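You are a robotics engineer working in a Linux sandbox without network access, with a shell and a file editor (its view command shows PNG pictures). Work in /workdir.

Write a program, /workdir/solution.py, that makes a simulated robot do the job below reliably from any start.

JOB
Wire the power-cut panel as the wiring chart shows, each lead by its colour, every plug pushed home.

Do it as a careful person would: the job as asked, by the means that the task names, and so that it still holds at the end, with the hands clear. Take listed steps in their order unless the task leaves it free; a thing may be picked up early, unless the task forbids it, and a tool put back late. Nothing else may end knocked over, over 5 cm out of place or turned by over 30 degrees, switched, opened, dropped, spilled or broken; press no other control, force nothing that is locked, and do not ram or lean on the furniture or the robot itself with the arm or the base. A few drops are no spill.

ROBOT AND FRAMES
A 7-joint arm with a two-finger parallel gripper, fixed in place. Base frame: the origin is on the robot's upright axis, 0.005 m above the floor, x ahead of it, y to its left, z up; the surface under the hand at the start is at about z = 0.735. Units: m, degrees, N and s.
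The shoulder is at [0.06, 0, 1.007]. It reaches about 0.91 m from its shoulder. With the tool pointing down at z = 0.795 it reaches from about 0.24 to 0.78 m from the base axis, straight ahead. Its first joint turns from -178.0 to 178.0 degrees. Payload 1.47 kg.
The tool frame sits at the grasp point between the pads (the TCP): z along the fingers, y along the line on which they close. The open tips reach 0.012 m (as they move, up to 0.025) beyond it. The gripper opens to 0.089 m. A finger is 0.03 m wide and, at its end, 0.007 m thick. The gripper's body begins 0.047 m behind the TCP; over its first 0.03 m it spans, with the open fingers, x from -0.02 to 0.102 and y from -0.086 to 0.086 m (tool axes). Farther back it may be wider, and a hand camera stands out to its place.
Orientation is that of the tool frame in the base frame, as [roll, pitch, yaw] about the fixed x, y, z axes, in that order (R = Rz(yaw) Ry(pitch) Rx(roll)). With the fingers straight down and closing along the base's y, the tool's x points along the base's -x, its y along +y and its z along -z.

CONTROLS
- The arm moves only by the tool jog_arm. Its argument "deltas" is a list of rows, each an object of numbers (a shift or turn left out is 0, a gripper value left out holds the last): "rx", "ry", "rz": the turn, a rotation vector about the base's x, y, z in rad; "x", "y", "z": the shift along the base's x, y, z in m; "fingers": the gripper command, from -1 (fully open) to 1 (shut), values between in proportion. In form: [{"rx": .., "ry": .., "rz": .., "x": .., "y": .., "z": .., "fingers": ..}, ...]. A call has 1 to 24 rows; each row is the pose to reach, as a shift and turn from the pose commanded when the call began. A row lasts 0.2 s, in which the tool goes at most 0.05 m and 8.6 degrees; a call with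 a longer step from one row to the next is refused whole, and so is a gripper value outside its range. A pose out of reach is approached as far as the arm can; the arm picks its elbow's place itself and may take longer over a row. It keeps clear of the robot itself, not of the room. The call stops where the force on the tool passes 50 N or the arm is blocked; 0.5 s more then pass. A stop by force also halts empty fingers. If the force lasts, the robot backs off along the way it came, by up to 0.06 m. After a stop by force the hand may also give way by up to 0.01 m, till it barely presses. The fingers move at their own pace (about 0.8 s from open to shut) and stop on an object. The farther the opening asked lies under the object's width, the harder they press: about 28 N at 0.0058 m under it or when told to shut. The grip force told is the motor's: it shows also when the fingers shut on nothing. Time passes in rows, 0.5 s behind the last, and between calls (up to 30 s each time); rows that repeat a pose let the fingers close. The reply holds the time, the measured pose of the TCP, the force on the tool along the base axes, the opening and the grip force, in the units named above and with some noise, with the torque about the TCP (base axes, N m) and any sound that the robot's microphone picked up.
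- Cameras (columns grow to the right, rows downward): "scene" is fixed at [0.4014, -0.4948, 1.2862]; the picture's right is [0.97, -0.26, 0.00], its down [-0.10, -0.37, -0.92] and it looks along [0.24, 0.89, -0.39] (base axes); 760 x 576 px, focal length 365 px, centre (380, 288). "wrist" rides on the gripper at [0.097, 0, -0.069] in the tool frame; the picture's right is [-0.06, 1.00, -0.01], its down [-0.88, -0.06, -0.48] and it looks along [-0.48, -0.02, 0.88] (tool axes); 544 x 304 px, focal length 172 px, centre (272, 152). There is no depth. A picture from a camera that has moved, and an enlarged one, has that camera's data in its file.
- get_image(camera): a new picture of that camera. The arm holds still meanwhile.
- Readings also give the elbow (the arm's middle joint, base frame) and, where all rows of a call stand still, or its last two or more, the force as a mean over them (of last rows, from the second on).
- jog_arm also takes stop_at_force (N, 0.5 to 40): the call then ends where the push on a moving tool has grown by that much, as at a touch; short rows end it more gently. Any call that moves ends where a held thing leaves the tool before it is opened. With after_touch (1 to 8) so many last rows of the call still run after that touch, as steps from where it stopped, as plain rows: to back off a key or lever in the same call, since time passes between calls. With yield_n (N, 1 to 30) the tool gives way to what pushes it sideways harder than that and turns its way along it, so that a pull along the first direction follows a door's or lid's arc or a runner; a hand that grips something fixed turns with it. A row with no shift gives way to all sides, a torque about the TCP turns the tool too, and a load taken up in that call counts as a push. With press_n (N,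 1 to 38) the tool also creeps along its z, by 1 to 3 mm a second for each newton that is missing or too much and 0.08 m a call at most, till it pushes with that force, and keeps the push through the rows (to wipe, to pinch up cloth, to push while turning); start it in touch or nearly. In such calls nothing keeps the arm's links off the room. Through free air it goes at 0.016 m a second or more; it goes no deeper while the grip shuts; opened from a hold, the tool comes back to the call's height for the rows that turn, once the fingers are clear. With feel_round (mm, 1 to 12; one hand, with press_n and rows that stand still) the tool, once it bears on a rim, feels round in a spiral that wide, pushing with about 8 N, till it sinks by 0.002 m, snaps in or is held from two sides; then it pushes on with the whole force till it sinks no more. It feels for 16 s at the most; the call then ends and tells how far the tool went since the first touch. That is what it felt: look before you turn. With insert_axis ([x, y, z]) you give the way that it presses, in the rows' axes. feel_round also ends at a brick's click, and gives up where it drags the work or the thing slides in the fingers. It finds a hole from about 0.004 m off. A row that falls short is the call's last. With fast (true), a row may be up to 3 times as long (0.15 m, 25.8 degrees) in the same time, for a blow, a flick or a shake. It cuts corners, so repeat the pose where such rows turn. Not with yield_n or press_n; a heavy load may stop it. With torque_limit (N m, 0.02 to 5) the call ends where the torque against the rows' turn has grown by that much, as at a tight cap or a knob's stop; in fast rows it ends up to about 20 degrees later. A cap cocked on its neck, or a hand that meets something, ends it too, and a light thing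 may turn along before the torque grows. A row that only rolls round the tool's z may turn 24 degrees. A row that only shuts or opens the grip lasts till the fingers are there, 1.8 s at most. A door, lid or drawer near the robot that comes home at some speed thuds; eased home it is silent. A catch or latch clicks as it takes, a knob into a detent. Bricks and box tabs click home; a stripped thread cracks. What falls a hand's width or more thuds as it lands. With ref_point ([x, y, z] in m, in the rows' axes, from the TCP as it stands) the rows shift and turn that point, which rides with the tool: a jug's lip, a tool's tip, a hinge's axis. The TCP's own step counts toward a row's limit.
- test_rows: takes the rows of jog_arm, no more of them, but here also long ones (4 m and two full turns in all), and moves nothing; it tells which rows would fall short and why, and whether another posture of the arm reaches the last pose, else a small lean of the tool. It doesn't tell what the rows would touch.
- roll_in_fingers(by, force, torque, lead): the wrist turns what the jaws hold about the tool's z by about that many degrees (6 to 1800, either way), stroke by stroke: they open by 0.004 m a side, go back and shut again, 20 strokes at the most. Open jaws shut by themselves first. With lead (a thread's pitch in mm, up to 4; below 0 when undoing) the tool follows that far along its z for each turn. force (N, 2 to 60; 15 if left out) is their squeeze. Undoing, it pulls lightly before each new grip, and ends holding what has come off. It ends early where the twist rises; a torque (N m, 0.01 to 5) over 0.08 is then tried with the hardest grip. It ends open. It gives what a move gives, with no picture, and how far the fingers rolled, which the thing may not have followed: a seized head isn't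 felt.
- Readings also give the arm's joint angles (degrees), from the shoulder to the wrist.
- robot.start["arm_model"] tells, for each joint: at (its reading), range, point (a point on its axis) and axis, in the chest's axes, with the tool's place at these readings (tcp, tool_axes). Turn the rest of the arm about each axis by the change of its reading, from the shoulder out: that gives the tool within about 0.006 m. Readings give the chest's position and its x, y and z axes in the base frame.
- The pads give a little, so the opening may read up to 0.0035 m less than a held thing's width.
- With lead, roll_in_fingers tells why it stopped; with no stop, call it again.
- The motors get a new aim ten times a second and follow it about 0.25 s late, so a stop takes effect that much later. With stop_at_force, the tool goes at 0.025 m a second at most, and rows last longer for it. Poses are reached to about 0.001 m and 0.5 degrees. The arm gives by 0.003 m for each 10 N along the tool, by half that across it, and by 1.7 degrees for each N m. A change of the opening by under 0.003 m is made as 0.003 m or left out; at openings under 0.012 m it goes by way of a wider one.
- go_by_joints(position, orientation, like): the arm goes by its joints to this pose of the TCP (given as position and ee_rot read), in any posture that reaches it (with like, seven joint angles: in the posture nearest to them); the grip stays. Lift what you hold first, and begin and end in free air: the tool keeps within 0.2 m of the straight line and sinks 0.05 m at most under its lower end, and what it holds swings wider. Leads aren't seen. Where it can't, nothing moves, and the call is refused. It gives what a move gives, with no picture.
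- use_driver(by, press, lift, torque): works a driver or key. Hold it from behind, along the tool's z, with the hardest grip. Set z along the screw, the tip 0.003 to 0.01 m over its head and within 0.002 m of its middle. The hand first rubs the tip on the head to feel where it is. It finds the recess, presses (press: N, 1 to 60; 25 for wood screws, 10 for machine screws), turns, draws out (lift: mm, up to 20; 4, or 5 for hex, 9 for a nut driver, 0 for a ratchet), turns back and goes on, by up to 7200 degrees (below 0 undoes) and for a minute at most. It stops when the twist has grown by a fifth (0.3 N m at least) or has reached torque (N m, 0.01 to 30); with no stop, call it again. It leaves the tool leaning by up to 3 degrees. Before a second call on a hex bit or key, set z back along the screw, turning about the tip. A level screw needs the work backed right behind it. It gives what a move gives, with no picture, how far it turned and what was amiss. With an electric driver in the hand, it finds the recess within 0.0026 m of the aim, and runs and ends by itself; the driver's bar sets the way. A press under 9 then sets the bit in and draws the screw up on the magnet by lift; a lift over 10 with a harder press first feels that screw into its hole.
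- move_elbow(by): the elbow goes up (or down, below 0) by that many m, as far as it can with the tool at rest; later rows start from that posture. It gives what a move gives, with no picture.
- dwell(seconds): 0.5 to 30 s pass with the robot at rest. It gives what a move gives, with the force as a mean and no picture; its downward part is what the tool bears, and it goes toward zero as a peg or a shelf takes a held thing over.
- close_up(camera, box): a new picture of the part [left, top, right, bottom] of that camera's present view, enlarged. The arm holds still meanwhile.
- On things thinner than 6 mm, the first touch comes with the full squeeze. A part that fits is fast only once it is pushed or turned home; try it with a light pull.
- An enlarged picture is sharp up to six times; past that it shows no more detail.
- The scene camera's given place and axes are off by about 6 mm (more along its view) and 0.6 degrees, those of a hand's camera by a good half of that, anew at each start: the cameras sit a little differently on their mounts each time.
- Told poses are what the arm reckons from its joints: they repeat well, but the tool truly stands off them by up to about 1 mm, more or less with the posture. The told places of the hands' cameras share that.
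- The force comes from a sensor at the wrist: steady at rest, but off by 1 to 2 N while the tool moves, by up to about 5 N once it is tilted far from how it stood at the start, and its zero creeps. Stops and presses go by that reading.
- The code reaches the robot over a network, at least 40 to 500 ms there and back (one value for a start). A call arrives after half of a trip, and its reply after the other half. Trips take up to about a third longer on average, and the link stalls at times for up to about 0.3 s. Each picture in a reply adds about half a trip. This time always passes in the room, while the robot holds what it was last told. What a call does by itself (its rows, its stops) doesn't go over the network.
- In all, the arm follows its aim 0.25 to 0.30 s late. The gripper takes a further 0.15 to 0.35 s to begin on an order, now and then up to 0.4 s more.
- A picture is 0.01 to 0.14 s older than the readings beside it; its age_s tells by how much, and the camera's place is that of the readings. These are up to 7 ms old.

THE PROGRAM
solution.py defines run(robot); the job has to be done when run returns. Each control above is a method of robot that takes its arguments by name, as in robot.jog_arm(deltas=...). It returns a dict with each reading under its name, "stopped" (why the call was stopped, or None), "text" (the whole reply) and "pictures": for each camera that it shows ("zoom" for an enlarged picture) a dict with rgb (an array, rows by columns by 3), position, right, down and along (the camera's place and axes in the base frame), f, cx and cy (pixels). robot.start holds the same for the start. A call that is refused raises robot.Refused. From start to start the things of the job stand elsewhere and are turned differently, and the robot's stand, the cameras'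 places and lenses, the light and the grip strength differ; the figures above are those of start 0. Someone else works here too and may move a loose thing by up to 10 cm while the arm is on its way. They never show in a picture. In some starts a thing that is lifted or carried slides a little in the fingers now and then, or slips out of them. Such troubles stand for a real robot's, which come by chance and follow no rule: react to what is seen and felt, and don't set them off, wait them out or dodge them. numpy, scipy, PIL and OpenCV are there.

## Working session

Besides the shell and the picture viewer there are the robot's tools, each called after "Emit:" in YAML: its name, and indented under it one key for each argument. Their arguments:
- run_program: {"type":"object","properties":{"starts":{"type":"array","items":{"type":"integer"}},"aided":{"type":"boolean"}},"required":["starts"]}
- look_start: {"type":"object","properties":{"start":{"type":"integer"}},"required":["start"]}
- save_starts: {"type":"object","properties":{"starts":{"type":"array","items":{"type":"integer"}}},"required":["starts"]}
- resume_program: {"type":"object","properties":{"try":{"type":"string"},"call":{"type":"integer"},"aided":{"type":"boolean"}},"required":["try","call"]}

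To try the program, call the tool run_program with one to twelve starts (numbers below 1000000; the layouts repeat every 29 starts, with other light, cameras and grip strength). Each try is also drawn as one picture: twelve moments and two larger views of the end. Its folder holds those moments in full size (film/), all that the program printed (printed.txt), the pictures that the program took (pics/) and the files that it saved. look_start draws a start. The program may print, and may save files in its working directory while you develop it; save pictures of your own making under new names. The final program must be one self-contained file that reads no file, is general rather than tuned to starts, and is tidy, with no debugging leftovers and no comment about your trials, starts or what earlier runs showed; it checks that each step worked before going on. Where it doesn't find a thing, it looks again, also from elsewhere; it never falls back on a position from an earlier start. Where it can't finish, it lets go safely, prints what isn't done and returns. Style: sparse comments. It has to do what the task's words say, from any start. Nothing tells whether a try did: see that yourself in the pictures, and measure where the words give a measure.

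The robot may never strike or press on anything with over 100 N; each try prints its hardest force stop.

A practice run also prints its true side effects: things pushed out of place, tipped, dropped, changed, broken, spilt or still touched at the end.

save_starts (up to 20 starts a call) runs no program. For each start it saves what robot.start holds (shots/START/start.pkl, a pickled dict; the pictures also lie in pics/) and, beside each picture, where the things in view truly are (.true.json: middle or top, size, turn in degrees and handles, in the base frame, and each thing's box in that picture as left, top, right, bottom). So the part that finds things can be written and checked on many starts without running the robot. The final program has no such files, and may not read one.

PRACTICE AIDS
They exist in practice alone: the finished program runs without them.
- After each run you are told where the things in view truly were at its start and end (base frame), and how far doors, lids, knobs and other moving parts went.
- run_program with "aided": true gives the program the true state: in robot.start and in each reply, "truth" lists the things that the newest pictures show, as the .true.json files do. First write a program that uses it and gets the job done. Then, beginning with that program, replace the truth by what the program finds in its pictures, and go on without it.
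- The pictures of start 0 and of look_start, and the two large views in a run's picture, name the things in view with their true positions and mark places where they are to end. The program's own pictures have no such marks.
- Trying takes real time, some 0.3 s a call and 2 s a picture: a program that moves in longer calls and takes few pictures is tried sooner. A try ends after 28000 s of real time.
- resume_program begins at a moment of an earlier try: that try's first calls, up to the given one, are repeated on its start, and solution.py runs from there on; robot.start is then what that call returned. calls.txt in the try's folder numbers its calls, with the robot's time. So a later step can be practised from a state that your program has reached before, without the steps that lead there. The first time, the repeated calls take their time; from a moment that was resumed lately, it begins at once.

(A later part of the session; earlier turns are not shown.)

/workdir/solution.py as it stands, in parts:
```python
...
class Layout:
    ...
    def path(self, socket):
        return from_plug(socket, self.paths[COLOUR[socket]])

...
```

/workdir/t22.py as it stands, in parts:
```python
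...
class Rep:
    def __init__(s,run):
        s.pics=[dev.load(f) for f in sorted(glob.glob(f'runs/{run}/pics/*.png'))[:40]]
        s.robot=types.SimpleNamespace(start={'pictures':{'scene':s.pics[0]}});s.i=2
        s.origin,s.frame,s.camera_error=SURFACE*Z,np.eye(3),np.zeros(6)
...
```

Emit:
run_program:
  starts: [444,473,440,441,442,446,447,448,449,452,457,463]

```text
start 444: the program ran to its end; ended at 894 s after 457 calls; force stops 0; side effects: none; picture: runs/062_start444/film.png
truly, at the start (base frame, m): red lead middle [0.332, 0.446, 0.754]; red plug middle [0.146, 0.583, 0.754], turned 64.0 degrees; red plug middle [0.469, 0.239, 0.754], turned -125.0 degrees; black lead middle [0.308, 0.469, 0.751]; black plug middle [0.203, 0.59, 0.754], turned 38.0 degrees; black plug middle [0.423, 0.357, 0.754], turned -128.0 degrees; yellow lead middle [0.279, 0.552, 0.751]; yellow plug middle [0.168, 0.651, 0.754], turned 60.0 degrees; yellow plug middle [0.406, 0.475, 0.754], turned -108.0 degrees; blue lead middle [0.383, 0.354, 0.75]; blue plug middle [0.13, 0.512, 0.754], turned 93.0 degrees; blue plug middle [0.634, 0.175, 0.754], turned -133.0 degrees; white lead middle [0.613, 0.253, 0.752]; white plug middle [0.498, 0.321, 0.753], turned 54.0 degrees; white plug middle [0.743, 0.231, 0.754], turned -88.0 degrees; green lead middle [0.652, 0.262, 0.752]
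truly, at the end (base frame, m): red lead middle [0.233, 0.488, 0.761]; red plug middle [0.164, 0.678, 0.782], turned -37.0 degrees; red plug middle [0.432, 0.479, 0.782], turned -37.0 degrees; black lead middle [0.367, 0.422, 0.766]; black plug middle [0.372, 0.523, 0.782], turned -37.0 degrees; black plug middle [0.467, 0.453, 0.782], turned -37.0 degrees; yellow lead middle [0.201, 0.551, 0.769]; yellow plug middle [0.205, 0.649, 0.782], turned -36.0 degrees; yellow plug middle [0.27, 0.601, 0.782], turned -37.0 degrees; blue lead middle [0.433, 0.325, 0.759]; blue plug middle [0.338, 0.55, 0.782], turned -36.0 degrees; blue plug middle [0.685, 0.293, 0.782], turned -37.0 degrees; white lead middle [0.547, 0.307, 0.772]; white plug middle [0.536, 0.401, 0.781], turned -37.0 degrees; white plug middle [0.639, 0.325, 0.782], turned -36.0 degrees; green lead middle [0.64, 0.248, 0.758]
All leads are wired as the chart shows, and every plug is home.

start 473: the program ran to its end; ended at 1360 s after 714 calls; force stops 0; side effects: none; picture: runs/062_start473/film.png
truly, at the start (base frame, m): red lead middle [0.332, 0.446, 0.754]; red plug middle [0.146, 0.583, 0.754], turned 64.0 degrees; red plug middle [0.469, 0.239, 0.754], turned -125.0 degrees; black lead middle [0.308, 0.469, 0.751]; black plug middle [0.203, 0.59, 0.754], turned 38.0 degrees; black plug middle [0.423, 0.357, 0.754], turned -128.0 degrees; yellow lead middle [0.279, 0.552, 0.751]; yellow plug middle [0.168, 0.651, 0.754], turned 60.0 degrees; yellow plug middle [0.406, 0.475, 0.754], turned -108.0 degrees; blue lead middle [0.383, 0.354, 0.75]; blue plug middle [0.13, 0.512, 0.754], turned 93.0 degrees; blue plug middle [0.634, 0.175, 0.754], turned -133.0 degrees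; white lead middle [0.613, 0.253, 0.752]; white plug middle [0.498, 0.321, 0.753], turned 54.0 degrees; white plug middle [0.743, 0.231, 0.754], turned -88.0 degrees; green lead middle [0.652, 0.262, 0.752]
truly, at the end (base frame, m): red lead middle [0.233, 0.488, 0.761]; red plug middle [0.164, 0.678, 0.782], turned -37.0 degrees; red plug middle [0.432, 0.479, 0.782], turned -36.0 degrees; black lead middle [0.367, 0.422, 0.765]; black plug middle [0.372, 0.523, 0.782], turned -37.0 degrees; black plug middle [0.467, 0.453, 0.782], turned -36.0 degrees; yellow lead middle [0.219, 0.613, 0.765]; yellow plug middle [0.205, 0.649, 0.782], turned -37.0 degrees; yellow plug middle [0.27, 0.601, 0.782], turned -37.0 degrees; blue lead middle [0.433, 0.324, 0.76]; blue plug middle [0.338, 0.55, 0.782], turned -37.0 degrees; blue plug middle [0.686, 0.293, 0.782], turned -37.0 degrees; white lead middle [0.548, 0.308, 0.769]; white plug middle [0.536, 0.401, 0.782], turned -37.0 degrees; white plug middle [0.639, 0.325, 0.782], turned -36.0 degrees; green lead middle [0.641, 0.247, 0.759]
All leads are wired as the chart shows, and every plug is home.

start 440: the program ran to its end; ended at 1374 s after 678 calls; force stops 0; side effects: none; picture: runs/062_start440/film.png
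truly, at the start (base frame, m): red lead middle [0.422, 0.235, 0.748]; red plug middle [0.257, 0.445, 0.75], turned 37.0 degrees; red plug middle [0.598, 0.034, 0.753], turned -136.0 degrees; black lead middle [0.43, 0.36, 0.747]; black plug middle [0.357, 0.488, 0.75], turned 41.0 degrees; black plug middle [0.486, 0.215, 0.75], turned -167.0 degrees; yellow lead middle [0.326, 0.427, 0.747]; yellow plug middle [0.238, 0.541, 0.751], turned 25.0 degrees; yellow plug middle [0.395, 0.295, 0.751], turned -157.0 degrees; blue lead middle [0.507, 0.105, 0.747]; blue plug middle [0.287, 0.335, 0.751], turned 44.0 degrees; blue plug middle [0.727, -0.125, 0.751], turned -136.0 degrees; white lead middle [0.601, 0.043, 0.747]; white plug middle [0.532, 0.157, 0.749], turned 25.0 degrees; white plug middle [0.706, -0.037, 0.75], turned -114.0 degrees; green lead middle [0.694, 0.038, 0.748]
truly, at the end (base frame, m): red lead middle [0.34, 0.352, 0.758]; red plug middle [0.53, 0.299, 0.778], turned -51.0 degrees; black lead middle [0.458, 0.256, 0.762]; black plug middle [0.482, 0.357, 0.779], turned -51.0 degrees; black plug middle [0.557, 0.265, 0.778], turned -51.0 degrees; yellow lead middle [0.323, 0.427, 0.764]; yellow plug middle [0.351, 0.519, 0.778], turned -51.0 degrees; yellow plug middle [0.402, 0.457, 0.778], turned -50.0 degrees; blue lead middle [0.492, 0.162, 0.758]; blue plug middle [0.457, 0.391, 0.778], turned -50.0 degrees; blue plug middle [0.73, 0.057, 0.778], turned -51.0 degrees; white lead middle [0.6, 0.105, 0.766]; white plug middle [0.612, 0.198, 0.778], turned -50.0 degrees; white plug middle [0.694, 0.099, 0.779], turned -51.0 degrees; green lead middle [0.69, 0.021, 0.755]; green plug middle [0.639, 0.166, 0.779], turned -51.0 degrees
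All leads are wired as the chart shows, and every plug is home.

start 441: the program ran to its end; ended at 950 s after 491 calls; force stops 0; side effects: none; picture: runs/062_start441/film.png
truly, at the start (base frame, m): red lead middle [0.436, 0.17, 0.751]; red plug middle [0.294, 0.395, 0.754], turned 32.0 degrees; red plug middle [0.579, -0.055, 0.754], turned -148.0 degrees; black lead middle [0.409, 0.346, 0.751]; black plug middle [0.356, 0.496, 0.754], turned 20.0 degrees; black plug middle [0.473, 0.201, 0.754], turned -162.0 degrees; yellow lead middle [0.343, 0.388, 0.751]; yellow plug middle [0.269, 0.509, 0.755], turned 57.0 degrees; yellow plug middle [0.407, 0.251, 0.755], turned -149.0 degrees; blue lead middle [0.477, 0.024, 0.751]; blue plug middle [0.289, 0.28, 0.755], turned 35.0 degrees; blue plug middle [0.678, -0.209, 0.755], turned -107.0 degrees; white lead middle [0.581, -0.016, 0.751]; white plug middle [0.5, 0.091, 0.753], turned 38.0 degrees; white plug middle [0.629, -0.137, 0.754], turned -180.0 degrees; green lead middle [0.637, -0.019, 0.752]
truly, at the end (base frame, m): red lead middle [0.326, 0.329, 0.76]; red plug middle [0.331, 0.535, 0.782], turned -57.0 degrees; red plug middle [0.507, 0.251, 0.782], turned -58.0 degrees; black lead middle [0.43, 0.216, 0.766]; black plug middle [0.467, 0.315, 0.782], turned -58.0 degrees; black plug middle [0.529, 0.215, 0.782], turned -58.0 degrees; yellow lead middle [0.313, 0.41, 0.768]; yellow plug middle [0.359, 0.494, 0.782], turned -58.0 degrees; yellow plug middle [0.401, 0.425, 0.782], turned -58.0 degrees; blue lead middle [0.452, 0.101, 0.76]; blue plug middle [0.446, 0.352, 0.782], turned -58.0 degrees; blue plug middle [0.673, -0.015, 0.782], turned -58.0 degrees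; white lead middle [0.549, 0.049, 0.772]; white plug middle [0.574, 0.141, 0.781], turned -58.0 degrees; white plug middle [0.642, 0.032, 0.782], turned -58.0 degrees; green lead middle [0.624, -0.043, 0.758]
All leads are wired as the chart shows, and every plug is home.

start 442: the program ran to its end; ended at 1032 s after 478 calls; force stops 0; side effects: none; picture: runs/062_start442/film.png
truly, at the start (base frame, m): red lead middle [0.378, 0.387, 0.736]; red plug middle [0.161, 0.518, 0.739], turned 63.0 degrees; red plug middle [0.573, 0.243, 0.739], turned -96.0 degrees; black lead middle [0.242, 0.513, 0.736]; black plug middle [0.141, 0.626, 0.739], turned 22.0 degrees; black plug middle [0.39, 0.471, 0.739], turned -92.0 degrees; yellow lead middle [0.167, 0.443, 0.736]; yellow plug middle [0.041, 0.531, 0.74], turned 55.0 degrees; yellow plug middle [0.294, 0.357, 0.74], turned -124.0 degrees; blue lead middle [0.391, 0.312, 0.736]; blue plug middle [0.104, 0.442, 0.74], turned 79.0 degrees; blue plug middle [0.666, 0.152, 0.74], turned -120.0 degrees; white lead middle [0.642, 0.208, 0.736]; white plug middle [0.559, 0.307, 0.738], turned 28.0 degrees; white plug middle [0.76, 0.159, 0.739], turned -110.0 degrees; green lead middle [0.629, 0.304, 0.737]
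truly, at the end (base frame, m): red lead middle [0.203, 0.473, 0.747]; red plug middle [0.119, 0.661, 0.767], turned -32.0 degrees; red plug middle [0.4, 0.481, 0.767], turned -33.0 degrees; black lead middle [0.343, 0.418, 0.752]; black plug middle [0.337, 0.521, 0.768], turned -33.0 degrees; black plug middle [0.436, 0.458, 0.767], turned -33.0 degrees; yellow lead middle [0.153, 0.541, 0.756]; yellow plug middle [0.162, 0.636, 0.767], turned -33.0 degrees; yellow plug middle [0.23, 0.592, 0.767], turned -33.0 degrees; blue lead middle [0.414, 0.327, 0.744]; blue plug middle [0.301, 0.546, 0.767], turned -33.0 degrees; blue plug middle [0.666, 0.313, 0.767], turned -33.0 degrees; white lead middle [0.53, 0.316, 0.759]; white plug middle [0.509, 0.411, 0.767], turned -33.0 degrees; white plug middle [0.617, 0.342, 0.767], turned -33.0 degrees; green lead middle [0.625, 0.263, 0.744]
All leads are wired as the chart shows, and every plug is home.

start 446: the program ran to its end; ended at 1044 s after 552 calls; force stops 0; side effects: none; picture: runs/062_start446/film.png
truly, at the start (base frame, m): red lead middle [0.285, 0.333, 0.75]; red plug middle [0.054, 0.432, 0.753], turned 31.0 degrees; red plug middle [0.509, 0.202, 0.753], turned -121.0 degrees; black lead middle [0.296, 0.431, 0.75]; black plug middle [0.172, 0.532, 0.753], turned 58.0 degrees; black plug middle [0.416, 0.324, 0.753], turned -119.0 degrees; yellow lead middle [0.154, 0.433, 0.75]; yellow plug middle [0.055, 0.538, 0.754], turned 35.0 degrees; yellow plug middle [0.274, 0.417, 0.754], turned -71.0 degrees; blue lead middle [0.486, 0.195, 0.75]; blue plug middle [0.209, 0.352, 0.754], turned 63.0 degrees; blue plug middle [0.763, 0.038, 0.754], turned -120.0 degrees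; white lead middle [0.633, 0.127, 0.752]; white plug middle [0.561, 0.234, 0.752], turned 22.0 degrees; white plug middle [0.748, 0.097, 0.754], turned -77.0 degrees; green lead middle [0.662, 0.229, 0.751]
truly, at the end (base frame, m): red lead middle [0.212, 0.393, 0.76]; red plug middle [0.119, 0.58, 0.781], turned -31.0 degrees; red plug middle [0.405, 0.407, 0.781], turned -31.0 degrees; black lead middle [0.347, 0.344, 0.765]; black plug middle [0.341, 0.446, 0.781], turned -32.0 degrees; black plug middle [0.442, 0.385, 0.781], turned -31.0 degrees; yellow lead middle [0.168, 0.459, 0.769]; yellow plug middle [0.163, 0.556, 0.781], turned -31.0 degrees; yellow plug middle [0.232, 0.514, 0.781], turned -31.0 degrees; blue lead middle [0.423, 0.253, 0.759]; blue plug middle [0.305, 0.47, 0.781], turned -31.0 degrees; blue plug middle [0.675, 0.247, 0.781], turned -31.0 degrees; white lead middle [0.546, 0.25, 0.769]; white plug middle [0.516, 0.34, 0.781], turned -31.0 degrees; white plug middle [0.626, 0.274, 0.781], turned -31.0 degrees; green lead middle [0.617, 0.233, 0.764]
All leads are wired as the chart shows, and every plug is home.

start 447: the program ran to its end; ended at 1391 s after 621 calls; force stops 0; side effects: none; picture: runs/062_start447/film.png
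truly, at the start (base frame, m): red lead middle [0.569, 0.078, 0.746]; red plug middle [0.371, 0.249, 0.75], turned 47.0 degrees; red plug middle [0.759, -0.107, 0.75], turned -134.0 degrees; black lead middle [0.463, 0.239, 0.746]; black plug middle [0.367, 0.367, 0.75], turned 30.0 degrees; black plug middle [0.591, 0.146, 0.75], turned -117.0 degrees; yellow lead middle [0.45, 0.227, 0.75]; yellow plug middle [0.35, 0.322, 0.751], turned 45.0 degrees; yellow plug middle [0.527, 0.098, 0.75], turned -153.0 degrees; blue lead middle [0.469, 0.028, 0.746]; blue plug middle [0.305, 0.293, 0.75], turned 17.0 degrees; blue plug middle [0.655, -0.196, 0.75], turned -85.0 degrees; white lead middle [0.716, -0.167, 0.747]; white plug middle [0.633, -0.08, 0.749], turned 32.0 degrees; white plug middle [0.739, -0.284, 0.75], turned 157.0 degrees; green lead middle [0.725, -0.094, 0.749]
truly, at the end (base frame, m): red lead middle [0.396, 0.232, 0.756]; red plug middle [0.577, 0.171, 0.778], turned -54.0 degrees; black lead middle [0.502, 0.129, 0.767]; black plug middle [0.533, 0.231, 0.777], turned -53.0 degrees; black plug middle [0.603, 0.136, 0.777], turned -54.0 degrees; yellow lead middle [0.377, 0.313, 0.763]; yellow plug middle [0.411, 0.401, 0.778], turned -54.0 degrees; blue lead middle [0.529, 0.025, 0.755]; blue plug middle [0.509, 0.267, 0.777], turned -54.0 degrees; blue plug middle [0.764, -0.082, 0.778], turned -54.0 degrees; white lead middle [0.644, -0.027, 0.762]; white plug middle [0.654, 0.066, 0.777], turned -54.0 degrees; white plug middle [0.73, -0.037, 0.778], turned -53.0 degrees; green lead middle [0.712, -0.117, 0.754]; green plug middle [0.679, 0.032, 0.777], turned -54.0 degrees; rooibos sampler middle [0.919, -0.404, 0.753], turned 30.0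 degrees
All leads are wired as the chart shows, and every plug is home.

start 448: the program ran to its end; ended at 1264 s after 642 calls; force stops 0; side effects: none; picture: runs/062_start448/film.png
truly, at the start (base frame, m): red lead middle [0.483, 0.188, 0.751]; red plug middle [0.273, 0.326, 0.754], turned 78.0 degrees; red plug middle [0.585, -0.035, 0.754], turned -174.0 degrees; black lead middle [0.494, 0.244, 0.751]; black plug middle [0.435, 0.389, 0.754], turned 14.0 degrees; black plug middle [0.601, 0.131, 0.754], turned -131.0 degrees; yellow lead middle [0.396, 0.29, 0.753]; yellow plug middle [0.316, 0.419, 0.755], turned 38.0 degrees; yellow plug middle [0.46, 0.151, 0.755], turned -148.0 degrees; blue lead middle [0.575, -0.042, 0.751]; blue plug middle [0.386, 0.2, 0.755], turned 26.0 degrees; blue plug middle [0.735, -0.274, 0.755], turned 167.0 degrees; white lead middle [0.747, -0.162, 0.757]; white plug middle [0.657, -0.061, 0.757], turned 42.0 degrees; white plug middle [0.814, -0.259, 0.754], turned -83.0 degrees; green lead middle [0.727, -0.119, 0.752]
truly, at the end (base frame, m): red lead middle [0.403, 0.238, 0.762]; red plug middle [0.404, 0.441, 0.782], turned -56.0 degrees; red plug middle [0.59, 0.164, 0.782], turned -56.0 degrees; black lead middle [0.512, 0.129, 0.766]; black plug middle [0.548, 0.226, 0.782], turned -56.0 degrees; black plug middle [0.614, 0.128, 0.782], turned -56.0 degrees; yellow lead middle [0.386, 0.318, 0.781]; yellow plug middle [0.433, 0.401, 0.782], turned -56.0 degrees; yellow plug middle [0.478, 0.333, 0.782], turned -56.0 degrees; blue lead middle [0.544, 0.012, 0.76]; blue plug middle [0.526, 0.263, 0.782], turned -56.0 degrees; blue plug middle [0.767, -0.096, 0.782], turned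 -56.0 degrees; white lead middle [0.651, -0.037, 0.767]; white plug middle [0.662, 0.057, 0.782], turned -56.0 degrees; white plug middle [0.735, -0.05, 0.782], turned -55.0 degrees; green lead middle [0.721, -0.128, 0.759]
All leads are wired as the chart shows, and every plug is home.

start 449: the program ran to its end; ended at 1085 s after 527 calls; force stops 0; side effects: none; picture: runs/062_start449/film.png
truly, at the start (base frame, m): red lead middle [0.331, 0.275, 0.75]; red plug middle [0.196, 0.498, 0.754], turned 43.0 degrees; red plug middle [0.47, 0.061, 0.754], turned -122.0 degrees; black lead middle [0.329, 0.416, 0.751]; black plug middle [0.256, 0.556, 0.754], turned 23.0 degrees; black plug middle [0.423, 0.293, 0.754], turned -159.0 degrees; yellow lead middle [0.304, 0.379, 0.751]; yellow plug middle [0.221, 0.508, 0.754], turned 33.0 degrees; yellow plug middle [0.386, 0.249, 0.754], turned -147.0 degrees; blue lead middle [0.292, 0.266, 0.75]; blue plug middle [0.098, 0.48, 0.754], turned 59.0 degrees; blue plug middle [0.441, 0.019, 0.754], turned -117.0 degrees; white lead middle [0.549, 0.06, 0.752]; white plug middle [0.45, 0.152, 0.753], turned 40.0 degrees; white plug middle [0.665, -0.012, 0.754], turned -119.0 degrees; green lead middle [0.608, 0.002, 0.752]
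truly, at the end (base frame, m): red lead middle [0.264, 0.361, 0.761]; red plug middle [0.252, 0.566, 0.782], turned -53.0 degrees; red plug middle [0.45, 0.297, 0.782], turned -54.0 degrees; black lead middle [0.375, 0.257, 0.766]; black plug middle [0.405, 0.358, 0.782], turned -54.0 degrees; black plug middle [0.475, 0.263, 0.782], turned -54.0 degrees; yellow lead middle [0.241, 0.442, 0.769]; yellow plug middle [0.283, 0.527, 0.782], turned -54.0 degrees; yellow plug middle [0.331, 0.462, 0.782], turned -54.0 degrees; blue lead middle [0.406, 0.147, 0.76]; blue plug middle [0.381, 0.394, 0.782], turned -54.0 degrees; blue plug middle [0.637, 0.045, 0.782], turned -54.0 degrees; white lead middle [0.51, 0.098, 0.776]; white plug middle [0.526, 0.193, 0.782], turned -54.0 degrees; white plug middle [0.602, 0.09, 0.782], turned -54.0 degrees; green lead middle [0.6, 0.011, 0.758]
All leads are wired as the chart shows, and every plug is home.

start 452: the program ran to its end; ended at 1003 s after 486 calls; force stops 0; side effects: none; picture: runs/062_start452/film.png
truly, at the start (base frame, m): red lead middle [0.438, 0.083, 0.737]; red plug middle [0.295, 0.306, 0.741], turned 39.0 degrees; red plug middle [0.588, -0.134, 0.741], turned -141.0 degrees; black lead middle [0.469, 0.231, 0.738]; black plug middle [0.404, 0.374, 0.741], turned 14.0 degrees; black plug middle [0.558, 0.101, 0.741], turned -137.0 degrees; yellow lead middle [0.427, 0.242, 0.738]; yellow plug middle [0.369, 0.381, 0.741], turned 7.0 degrees; yellow plug middle [0.502, 0.109, 0.741], turned -147.0 degrees; blue lead middle [0.559, -0.077, 0.738]; blue plug middle [0.354, 0.165, 0.741], turned 39.0 degrees; blue plug middle [0.754, -0.328, 0.741], turned -142.0 degrees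; white lead middle [0.62, -0.07, 0.74]; white plug middle [0.531, 0.032, 0.74], turned 47.0 degrees; white plug middle [0.709, -0.172, 0.741], turned -127.0 degrees; green lead middle [0.701, -0.183, 0.739]
truly, at the end (base frame, m): red lead middle [0.393, 0.195, 0.749]; red plug middle [0.399, 0.398, 0.769], turned -57.0 degrees; red plug middle [0.577, 0.116, 0.769], turned -58.0 degrees; black lead middle [0.501, 0.079, 0.754]; black plug middle [0.537, 0.179, 0.769], turned -58.0 degrees; black plug middle [0.6, 0.079, 0.769], turned -58.0 degrees; yellow lead middle [0.38, 0.274, 0.758]; yellow plug middle [0.427, 0.357, 0.769], turned -58.0 degrees; yellow plug middle [0.47, 0.289, 0.769], turned -58.0 degrees; blue lead middle [0.528, -0.036, 0.746]; blue plug middle [0.515, 0.216, 0.769], turned -58.0 degrees; blue plug middle [0.746, -0.149, 0.769], turned -58.0 degrees; white lead middle [0.622, -0.087, 0.762]; white plug middle [0.645, 0.006, 0.769], turned -58.0 degrees; white plug middle [0.714, -0.103, 0.769], turned -58.0 degrees; green lead middle [0.702, -0.181, 0.745]
All leads are wired as the chart shows, and every plug is home.

start 457: the program ran to its end; ended at 1015 s after 504 calls; force stops 0; side effects: none; picture: runs/062_start457/film.png
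truly, at the start (base frame, m): red lead middle [0.482, 0.175, 0.747]; red plug middle [0.355, 0.41, 0.751], turned 26.0 degrees; red plug middle [0.614, -0.057, 0.75], turned -150.0 degrees; black lead middle [0.344, 0.403, 0.747]; black plug middle [0.248, 0.533, 0.75], turned 37.0 degrees; black plug middle [0.441, 0.274, 0.75], turned -146.0 degrees; yellow lead middle [0.283, 0.363, 0.747]; yellow plug middle [0.212, 0.497, 0.751], turned 37.0 degrees; yellow plug middle [0.383, 0.253, 0.751], turned -121.0 degrees; blue lead middle [0.353, 0.188, 0.747]; blue plug middle [0.187, 0.435, 0.751], turned 20.0 degrees; blue plug middle [0.554, -0.011, 0.751], turned -165.0 degrees; white lead middle [0.565, 0.049, 0.75]; white plug middle [0.455, 0.125, 0.75], turned 65.0 degrees; white plug middle [0.657, -0.052, 0.75], turned -142.0 degrees; green lead middle [0.62, 0.04, 0.748]
truly, at the end (base frame, m): red lead middle [0.272, 0.359, 0.757]; red plug middle [0.248, 0.565, 0.778], turned -50.0 degrees; red plug middle [0.46, 0.307, 0.778], turned -51.0 degrees; black lead middle [0.383, 0.268, 0.762]; black plug middle [0.412, 0.365, 0.778], turned -51.0 degrees; black plug middle [0.487, 0.274, 0.778], turned -50.0 degrees; yellow lead middle [0.253, 0.435, 0.762]; yellow plug middle [0.281, 0.528, 0.778], turned -50.0 degrees; yellow plug middle [0.332, 0.465, 0.778], turned -50.0 degrees; blue lead middle [0.421, 0.156, 0.756]; blue plug middle [0.386, 0.4, 0.778], turned -50.0 degrees; blue plug middle [0.661, 0.066, 0.778], turned -51.0 degrees; white lead middle [0.529, 0.114, 0.767]; white plug middle [0.542, 0.208, 0.778], turned -51.0 degrees; white plug middle [0.624, 0.108, 0.778], turned -50.0 degrees; green lead middle [0.613, 0.031, 0.755]
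All leads are wired as the chart shows, and every plug is home.

start 463: the program ran to its end; ended at 1041 s after 488 calls; force stops 0; side effects: none; picture: runs/062_start463/film.png
truly, at the start (base frame, m): red lead middle [0.401, 0.27, 0.737]; red plug middle [0.216, 0.461, 0.741], turned 48.0 degrees; red plug middle [0.549, 0.051, 0.741], turned -158.0 degrees; black lead middle [0.397, 0.317, 0.737]; black plug middle [0.305, 0.444, 0.741], turned 21.0 degrees; black plug middle [0.528, 0.228, 0.741], turned -124.0 degrees; yellow lead middle [0.351, 0.472, 0.737]; yellow plug middle [0.252, 0.59, 0.741], turned 40.0 degrees; yellow plug middle [0.451, 0.356, 0.741], turned -140.0 degrees; blue lead middle [0.465, 0.09, 0.737]; blue plug middle [0.272, 0.344, 0.741], turned 37.0 degrees; blue plug middle [0.658, -0.163, 0.741], turned -143.0 degrees; white lead middle [0.658, -0.036, 0.739]; white plug middle [0.565, 0.057, 0.74], turned 29.0 degrees; white plug middle [0.778, -0.094, 0.742], turned -120.0 degrees; green lead middle [0.663, -0.006, 0.74]
truly, at the end (base frame, m): red lead middle [0.317, 0.365, 0.747]; red plug middle [0.502, 0.307, 0.769], turned -53.0 degrees; black lead middle [0.429, 0.266, 0.752]; black plug middle [0.457, 0.367, 0.769], turned -53.0 degrees; black plug middle [0.528, 0.273, 0.769], turned -53.0 degrees; yellow lead middle [0.292, 0.447, 0.761]; yellow plug middle [0.331, 0.535, 0.769], turned -53.0 degrees; yellow plug middle [0.38, 0.47, 0.769], turned -52.0 degrees; blue lead middle [0.465, 0.151, 0.747]; blue plug middle [0.432, 0.402, 0.769], turned -52.0 degrees; blue plug middle [0.694, 0.059, 0.769], turned -53.0 degrees; white lead middle [0.578, 0.106, 0.756]; white plug middle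 [0.58, 0.205, 0.769], turned -53.0 degrees; white plug middle [0.658, 0.102, 0.768], turned -52.0 degrees; green lead middle [0.644, 0.029, 0.744]; green plug middle [0.606, 0.171, 0.769], turned -52.0 degrees
All leads are wired as the chart shows, and every plug is home.
```

```bash
cd /workdir && md5sum solution.py && wc -l solution.py && ls -d runs/062_* && for d in runs/062_*; do echo "== $d"; ls $d | head -20; tail -n 5 $d/printed.txt 2>/dev/null; done; grep -n "open(\|np.save\|imwrite\|pickle\|truth" solution.py; grep -n "#" solution.py | head -60
```

```text
86b1a1befee65d11a0b6624c9bebd1bc  solution.py
1332 solution.py
runs/062_start440
runs/062_start441
runs/062_start442
runs/062_start444
runs/062_start446
runs/062_start447
runs/062_start448
runs/062_start449
runs/062_start452
runs/062_start457
runs/062_start463
runs/062_start473
== runs/062_start440
calls.txt
film
film.png
pics
printed.txt
solution.py
All leads are wired as the chart shows, and every plug is home.
== runs/062_start441
calls.txt
film
film.png
pics
printed.txt
solution.py
All leads are wired as the chart shows, and every plug is home.
== runs/062_start442
calls.txt
film
film.png
pics
printed.txt
solution.py
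All leads are wired as the chart shows, and every plug is home.
== runs/062_start444
calls.txt
film
film.png
pics
printed.txt
solution.py
All leads are wired as the chart shows, and every plug is home.
== runs/062_start446
calls.txt
film
film.png
pics
printed.txt
solution.py
All leads are wired as the chart shows, and every plug is home.
== runs/062_start447
calls.txt
film
film.png
pics
printed.txt
solution.py
All leads are wired as the chart shows, and every plug is home.
== runs/062_start448
calls.txt
film
film.png
pics
printed.txt
solution.py
All leads are wired as the chart shows, and every plug is home.
== runs/062_start449
calls.txt
film
film.png
pics
printed.txt
solution.py
All leads are wired as the chart shows, and every plug is home.
== runs/062_start452
calls.txt
film
film.png
pics
printed.txt
solution.py
All leads are wired as the chart shows, and every plug is home.
== runs/062_start457
calls.txt
film
film.png
pics
printed.txt
solution.py
All leads are wired as the chart shows, and every plug is home.
== runs/062_start463
calls.txt
film
film.png
pics
printed.txt
solution.py
All leads are wired as the chart shows, and every plug is home.
== runs/062_start473
calls.txt
film
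film.png
pics
printed.txt
solution.py
All leads are wired as the chart shows, and every plug is home.
29:# The sockets from left to right, with their kind and nominal distance from the first.
49:# The strip of table before the panel.
232:# ---------------------------------------------------------------- the panel
450:# ---------------------------------------------------------------- the leads
453:# Each colour against the table: its hue, the hue's leeway, and its strength.
473:    # On a bright table the white lead stands out only by its warmer tone and the shade round it.
642:# ---------------------------------------------------------------- room for the hand
663:# The board's edge, the faces of the devices, the handset, and the lamp.
684:# ---------------------------------------------------------------- how the cords lie
687:# The risk that a short lead with keyed plugs rolls over when its cord is taken, or another drawn out from under it.
825:            # The cord touches itself, and the shortest way leaves out a loop.
897:    # ---- the order of work
930:            # A round plug goes in at any twist, which then binds a keyed plug at the lead's other end.
953:    # ---- laying a plug clear
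970:                # Just behind its plug a cord stands clear of others that lie on the table.
1012:            # The cord may spring part of the way back.
1029:# ---------------------------------------------------------------- the job
1043:    # ---- looking
1078:    # ---- taking and letting go
1122:    # ---- one plug
1152:        # A grip that is too wide has a cord in it, or holds the plug rolled, which a round tip doesn't mind.
1158:                # The edges look alike a quarter turn on, and the nearer reading did not fit the socket.
1263:                # The catch takes a little before the plug meets its stop.
1273:            # A rolled hand comes upright, so that the socket sets the plug square in the fingers.
```

```bash
cd /workdir && sed -n 1,80p solution.py && grep -n -i "chart" solution.py
```

```text
"""Wires the power-cut panel: six leads, each plug pushed home in the socket that the chart names.

Once the panel is found, all work is done in its frame: x along the row of sockets, y into the
devices, z up from the table, with the origin under the leftmost socket.
"""
from collections import Counter, namedtuple
from itertools import product
from operator import itemgetter

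import cv2
import numpy as np
from scipy import ndimage, sparse
from scipy.optimize import least_squares
from scipy.spatial.distance import cdist
from scipy.spatial.transform import Rotation

MM = 0.001
X, Y, Z = np.eye(3)
SURFACE = 0.735
FULL_OPENING = 0.0888
FINGERTIP = 0.025

Kind = namedtuple("Kind", "width height tip rim")
BARREL = Kind(12 * MM, 12 * MM, 10 * MM, (7.2 * MM, 7.2 * MM))
LAN = Kind(15 * MM, 13 * MM, 13 * MM, (14 * MM, 10.2 * MM))
USB = Kind(17 * MM, 10 * MM, 9 * MM, (14 * MM, 6.3 * MM))
BODY = 28 * MM

# The sockets from left to right, with their kind and nominal distance from the first.
SOCKETS = {
    "terminal POWER": (BARREL, 0.0), "terminal LAN": (LAN, 0.050),
    "router WAN": (LAN, 0.131), "router LAN 1": (LAN, 0.174), "router LAN 2": (LAN, 0.216),
    "router POWER": (BARREL, 0.259),
    "battery 9 V": (BARREL, 0.334), "battery 12 V": (BARREL, 0.377), "battery 24 V": (BARREL, 0.420),
    "battery USB": (USB, 0.463), "battery LIGHT": (BARREL, 0.506),
    "phone POWER": (BARREL, 0.592), "phone LAN": (LAN, 0.648),
}
CHART = {
    "red": ("terminal POWER", "battery 9 V"),
    "black": ("router POWER", "battery 12 V"),
    "yellow": ("terminal LAN", "router WAN"),
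    "blue": ("router LAN 2", "phone LAN"),
    "white": ("battery USB", "phone POWER"),
    "green": ("battery LIGHT",),
}
LENGTH = {"red": 0.535, "black": 0.33, "yellow": 0.3, "blue": 0.635, "white": 0.28, "green": 0.4}
COLOUR = {socket: colour for colour, sockets in CHART.items() for socket in sockets}
SOCKET_HEIGHT = 0.0345
# The strip of table before the panel.
STRIP = np.array([[-0.075, -0.2], [0.88, -0.004]])


class GiveUp(Exception):
    pass


def heading(yaw):
    return np.array([np.cos(np.radians(yaw)), np.sin(np.radians(yaw)), 0.0])


def wrap(angle):
    return (angle + 180) % 360 - 180


def bearing(vector):
    return 90 + wrap(np.degrees(np.arctan2(vector[1], vector[0])) - 90)


def turned(yaw, pitch=0.0, roll=0.0):
    """Axes whose x has this heading and rises by pitch."""
    return Rotation.from_euler("ZYX", [yaw, -pitch, roll], degrees=True).as_matrix()


def hand_axes(yaw, lean, roll=0.0):
    """Fingers down and leaning toward the heading, with the camera on that side."""
    return turned(yaw, 0, roll) @ turned(0, lean, 180)


def lattice(origin, across, columns, along, rows):
    return origin + columns[None, :, None] * across + rows[:, None, None] * along
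1:"""Wires the power-cut panel: six leads, each plug pushed home in the socket that the chart names.
38:CHART = {
47:COLOUR = {socket: colour for colour, sockets in CHART.items() for socket in sockets}
506:        self.masks, self.seamless = ({colour: np.zeros(points.shape[:2]) for colour in CHART} for _ in range(2))
557:        widths = {SOCKETS[socket][0].width for socket in CHART[colour]}
700:    return path[::-1] if CHART[COLOUR[socket]].index(socket) else path
794:        for colour in CHART:
801:        seats = [self.seat(socket).pos for socket in CHART[colour] if socket in self.filled]
813:        table, sockets = self.table, CHART[colour]
850:        return ([socket in self.filled or socket in done for socket in CHART[colour]] + [True])[:2]
885:        ends = [self.seat(end) for end in CHART[COLOUR[socket]]] + [LAMP]
892:                    for colour in CHART if colour != COLOUR[socket] and any(self.held_ends(colour))), default=0)
944:        states = {colour: tuple(s for s in CHART[colour] if s in done) for colour in CHART}
959:        under = np.any([table.runs_under(path, colour) for colour in CHART if colour != plug.colour], 0)
989:                    for other in CHART if other != colour and any(self.held_ends(other))]
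1016:                cost += 0.6 * sum(self.tangle_cost(socket, result, other) for other in CHART if other != colour)
1327:        print("All leads are wired as the chart shows, and every plug is home.")
```

```bash
cd /workdir && cat > /tmp/mont_final.py <<'E'
import glob,os,re,cv2,numpy as np
ds=sorted(glob.glob('runs/062_*'))
rows=[]
for d in ds:
    ps=sorted(glob.glob(d+'/pics/*.png'),key=lambda p:int(re.match(r'(\d+)',os.path.basename(p)).group(1)))
    print(d,len(ps),[os.path.basename(p) for p in ps[-3:]], cv2.imread(ps[-1]).shape)
    t=[]
    for p in ps[-11:]:
        im=cv2.imread(p)
        t.append(cv2.resize(im,(170,170),interpolation=cv2.INTER_AREA))
    r=np.hstack(t)
    cv2.putText(r,d[-3:],(3,16),0,0.55,(0,0,255),2)
    rows.append(r)
cv2.imwrite('/tmp/final_a.png',np.vstack(rows[:6]))
cv2.imwrite('/tmp/final_b.png',np.vstack(rows[6:]))
E
python3 /tmp/mont_final.py; ls runs/062_start440/film; for d in runs/062_*; do md5sum $d/solution.py; done | cut -c1-32 | sort | uniq -c
```

```text
runs/062_start440 142 ['734_zoom.png', '736_zoom.png', '738_zoom.png'] (304, 544, 3)
runs/062_start441 101 ['540_zoom.png', '542_zoom.png', '544_zoom.png'] (304, 544, 3)
runs/062_start442 98 ['528_zoom.png', '530_zoom.png', '532_zoom.png'] (304, 544, 3)
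runs/062_start444 95 ['505_zoom.png', '507_zoom.png', '509_zoom.png'] (304, 544, 3)
runs/062_start446 110 ['603_zoom.png', '605_zoom.png', '607_zoom.png'] (304, 544, 3)
runs/062_start447 136 ['677_zoom.png', '679_zoom.png', '681_zoom.png'] (304, 544, 3)
runs/062_start448 127 ['696_zoom.png', '698_zoom.png', '701_zoom.png'] (304, 544, 3)
runs/062_start449 111 ['578_zoom.png', '580_zoom.png', '582_zoom.png'] (304, 544, 3)
runs/062_start452 100 ['536_zoom.png', '538_zoom.png', '540_zoom.png'] (304, 544, 3)
runs/062_start457 104 ['554_zoom.png', '556_zoom.png', '558_zoom.png'] (304, 544, 3)
runs/062_start463 100 ['537_zoom.png', '539_zoom.png', '541_zoom.png'] (304, 544, 3)
runs/062_start473 172 ['770_zoom.png', '772_zoom.png', '774_zoom.png'] (304, 544, 3)
00_0s.png
01_36s.png
02_96s.png
03_142s.png
04_230s.png
05_322s.png
06_492s.png
07_680s.png
08_845s.png
09_990s.png
10_1220s.png
11_1374s.png
     12 86b1a1befee65d11a0b6624c9bebd1bc
```

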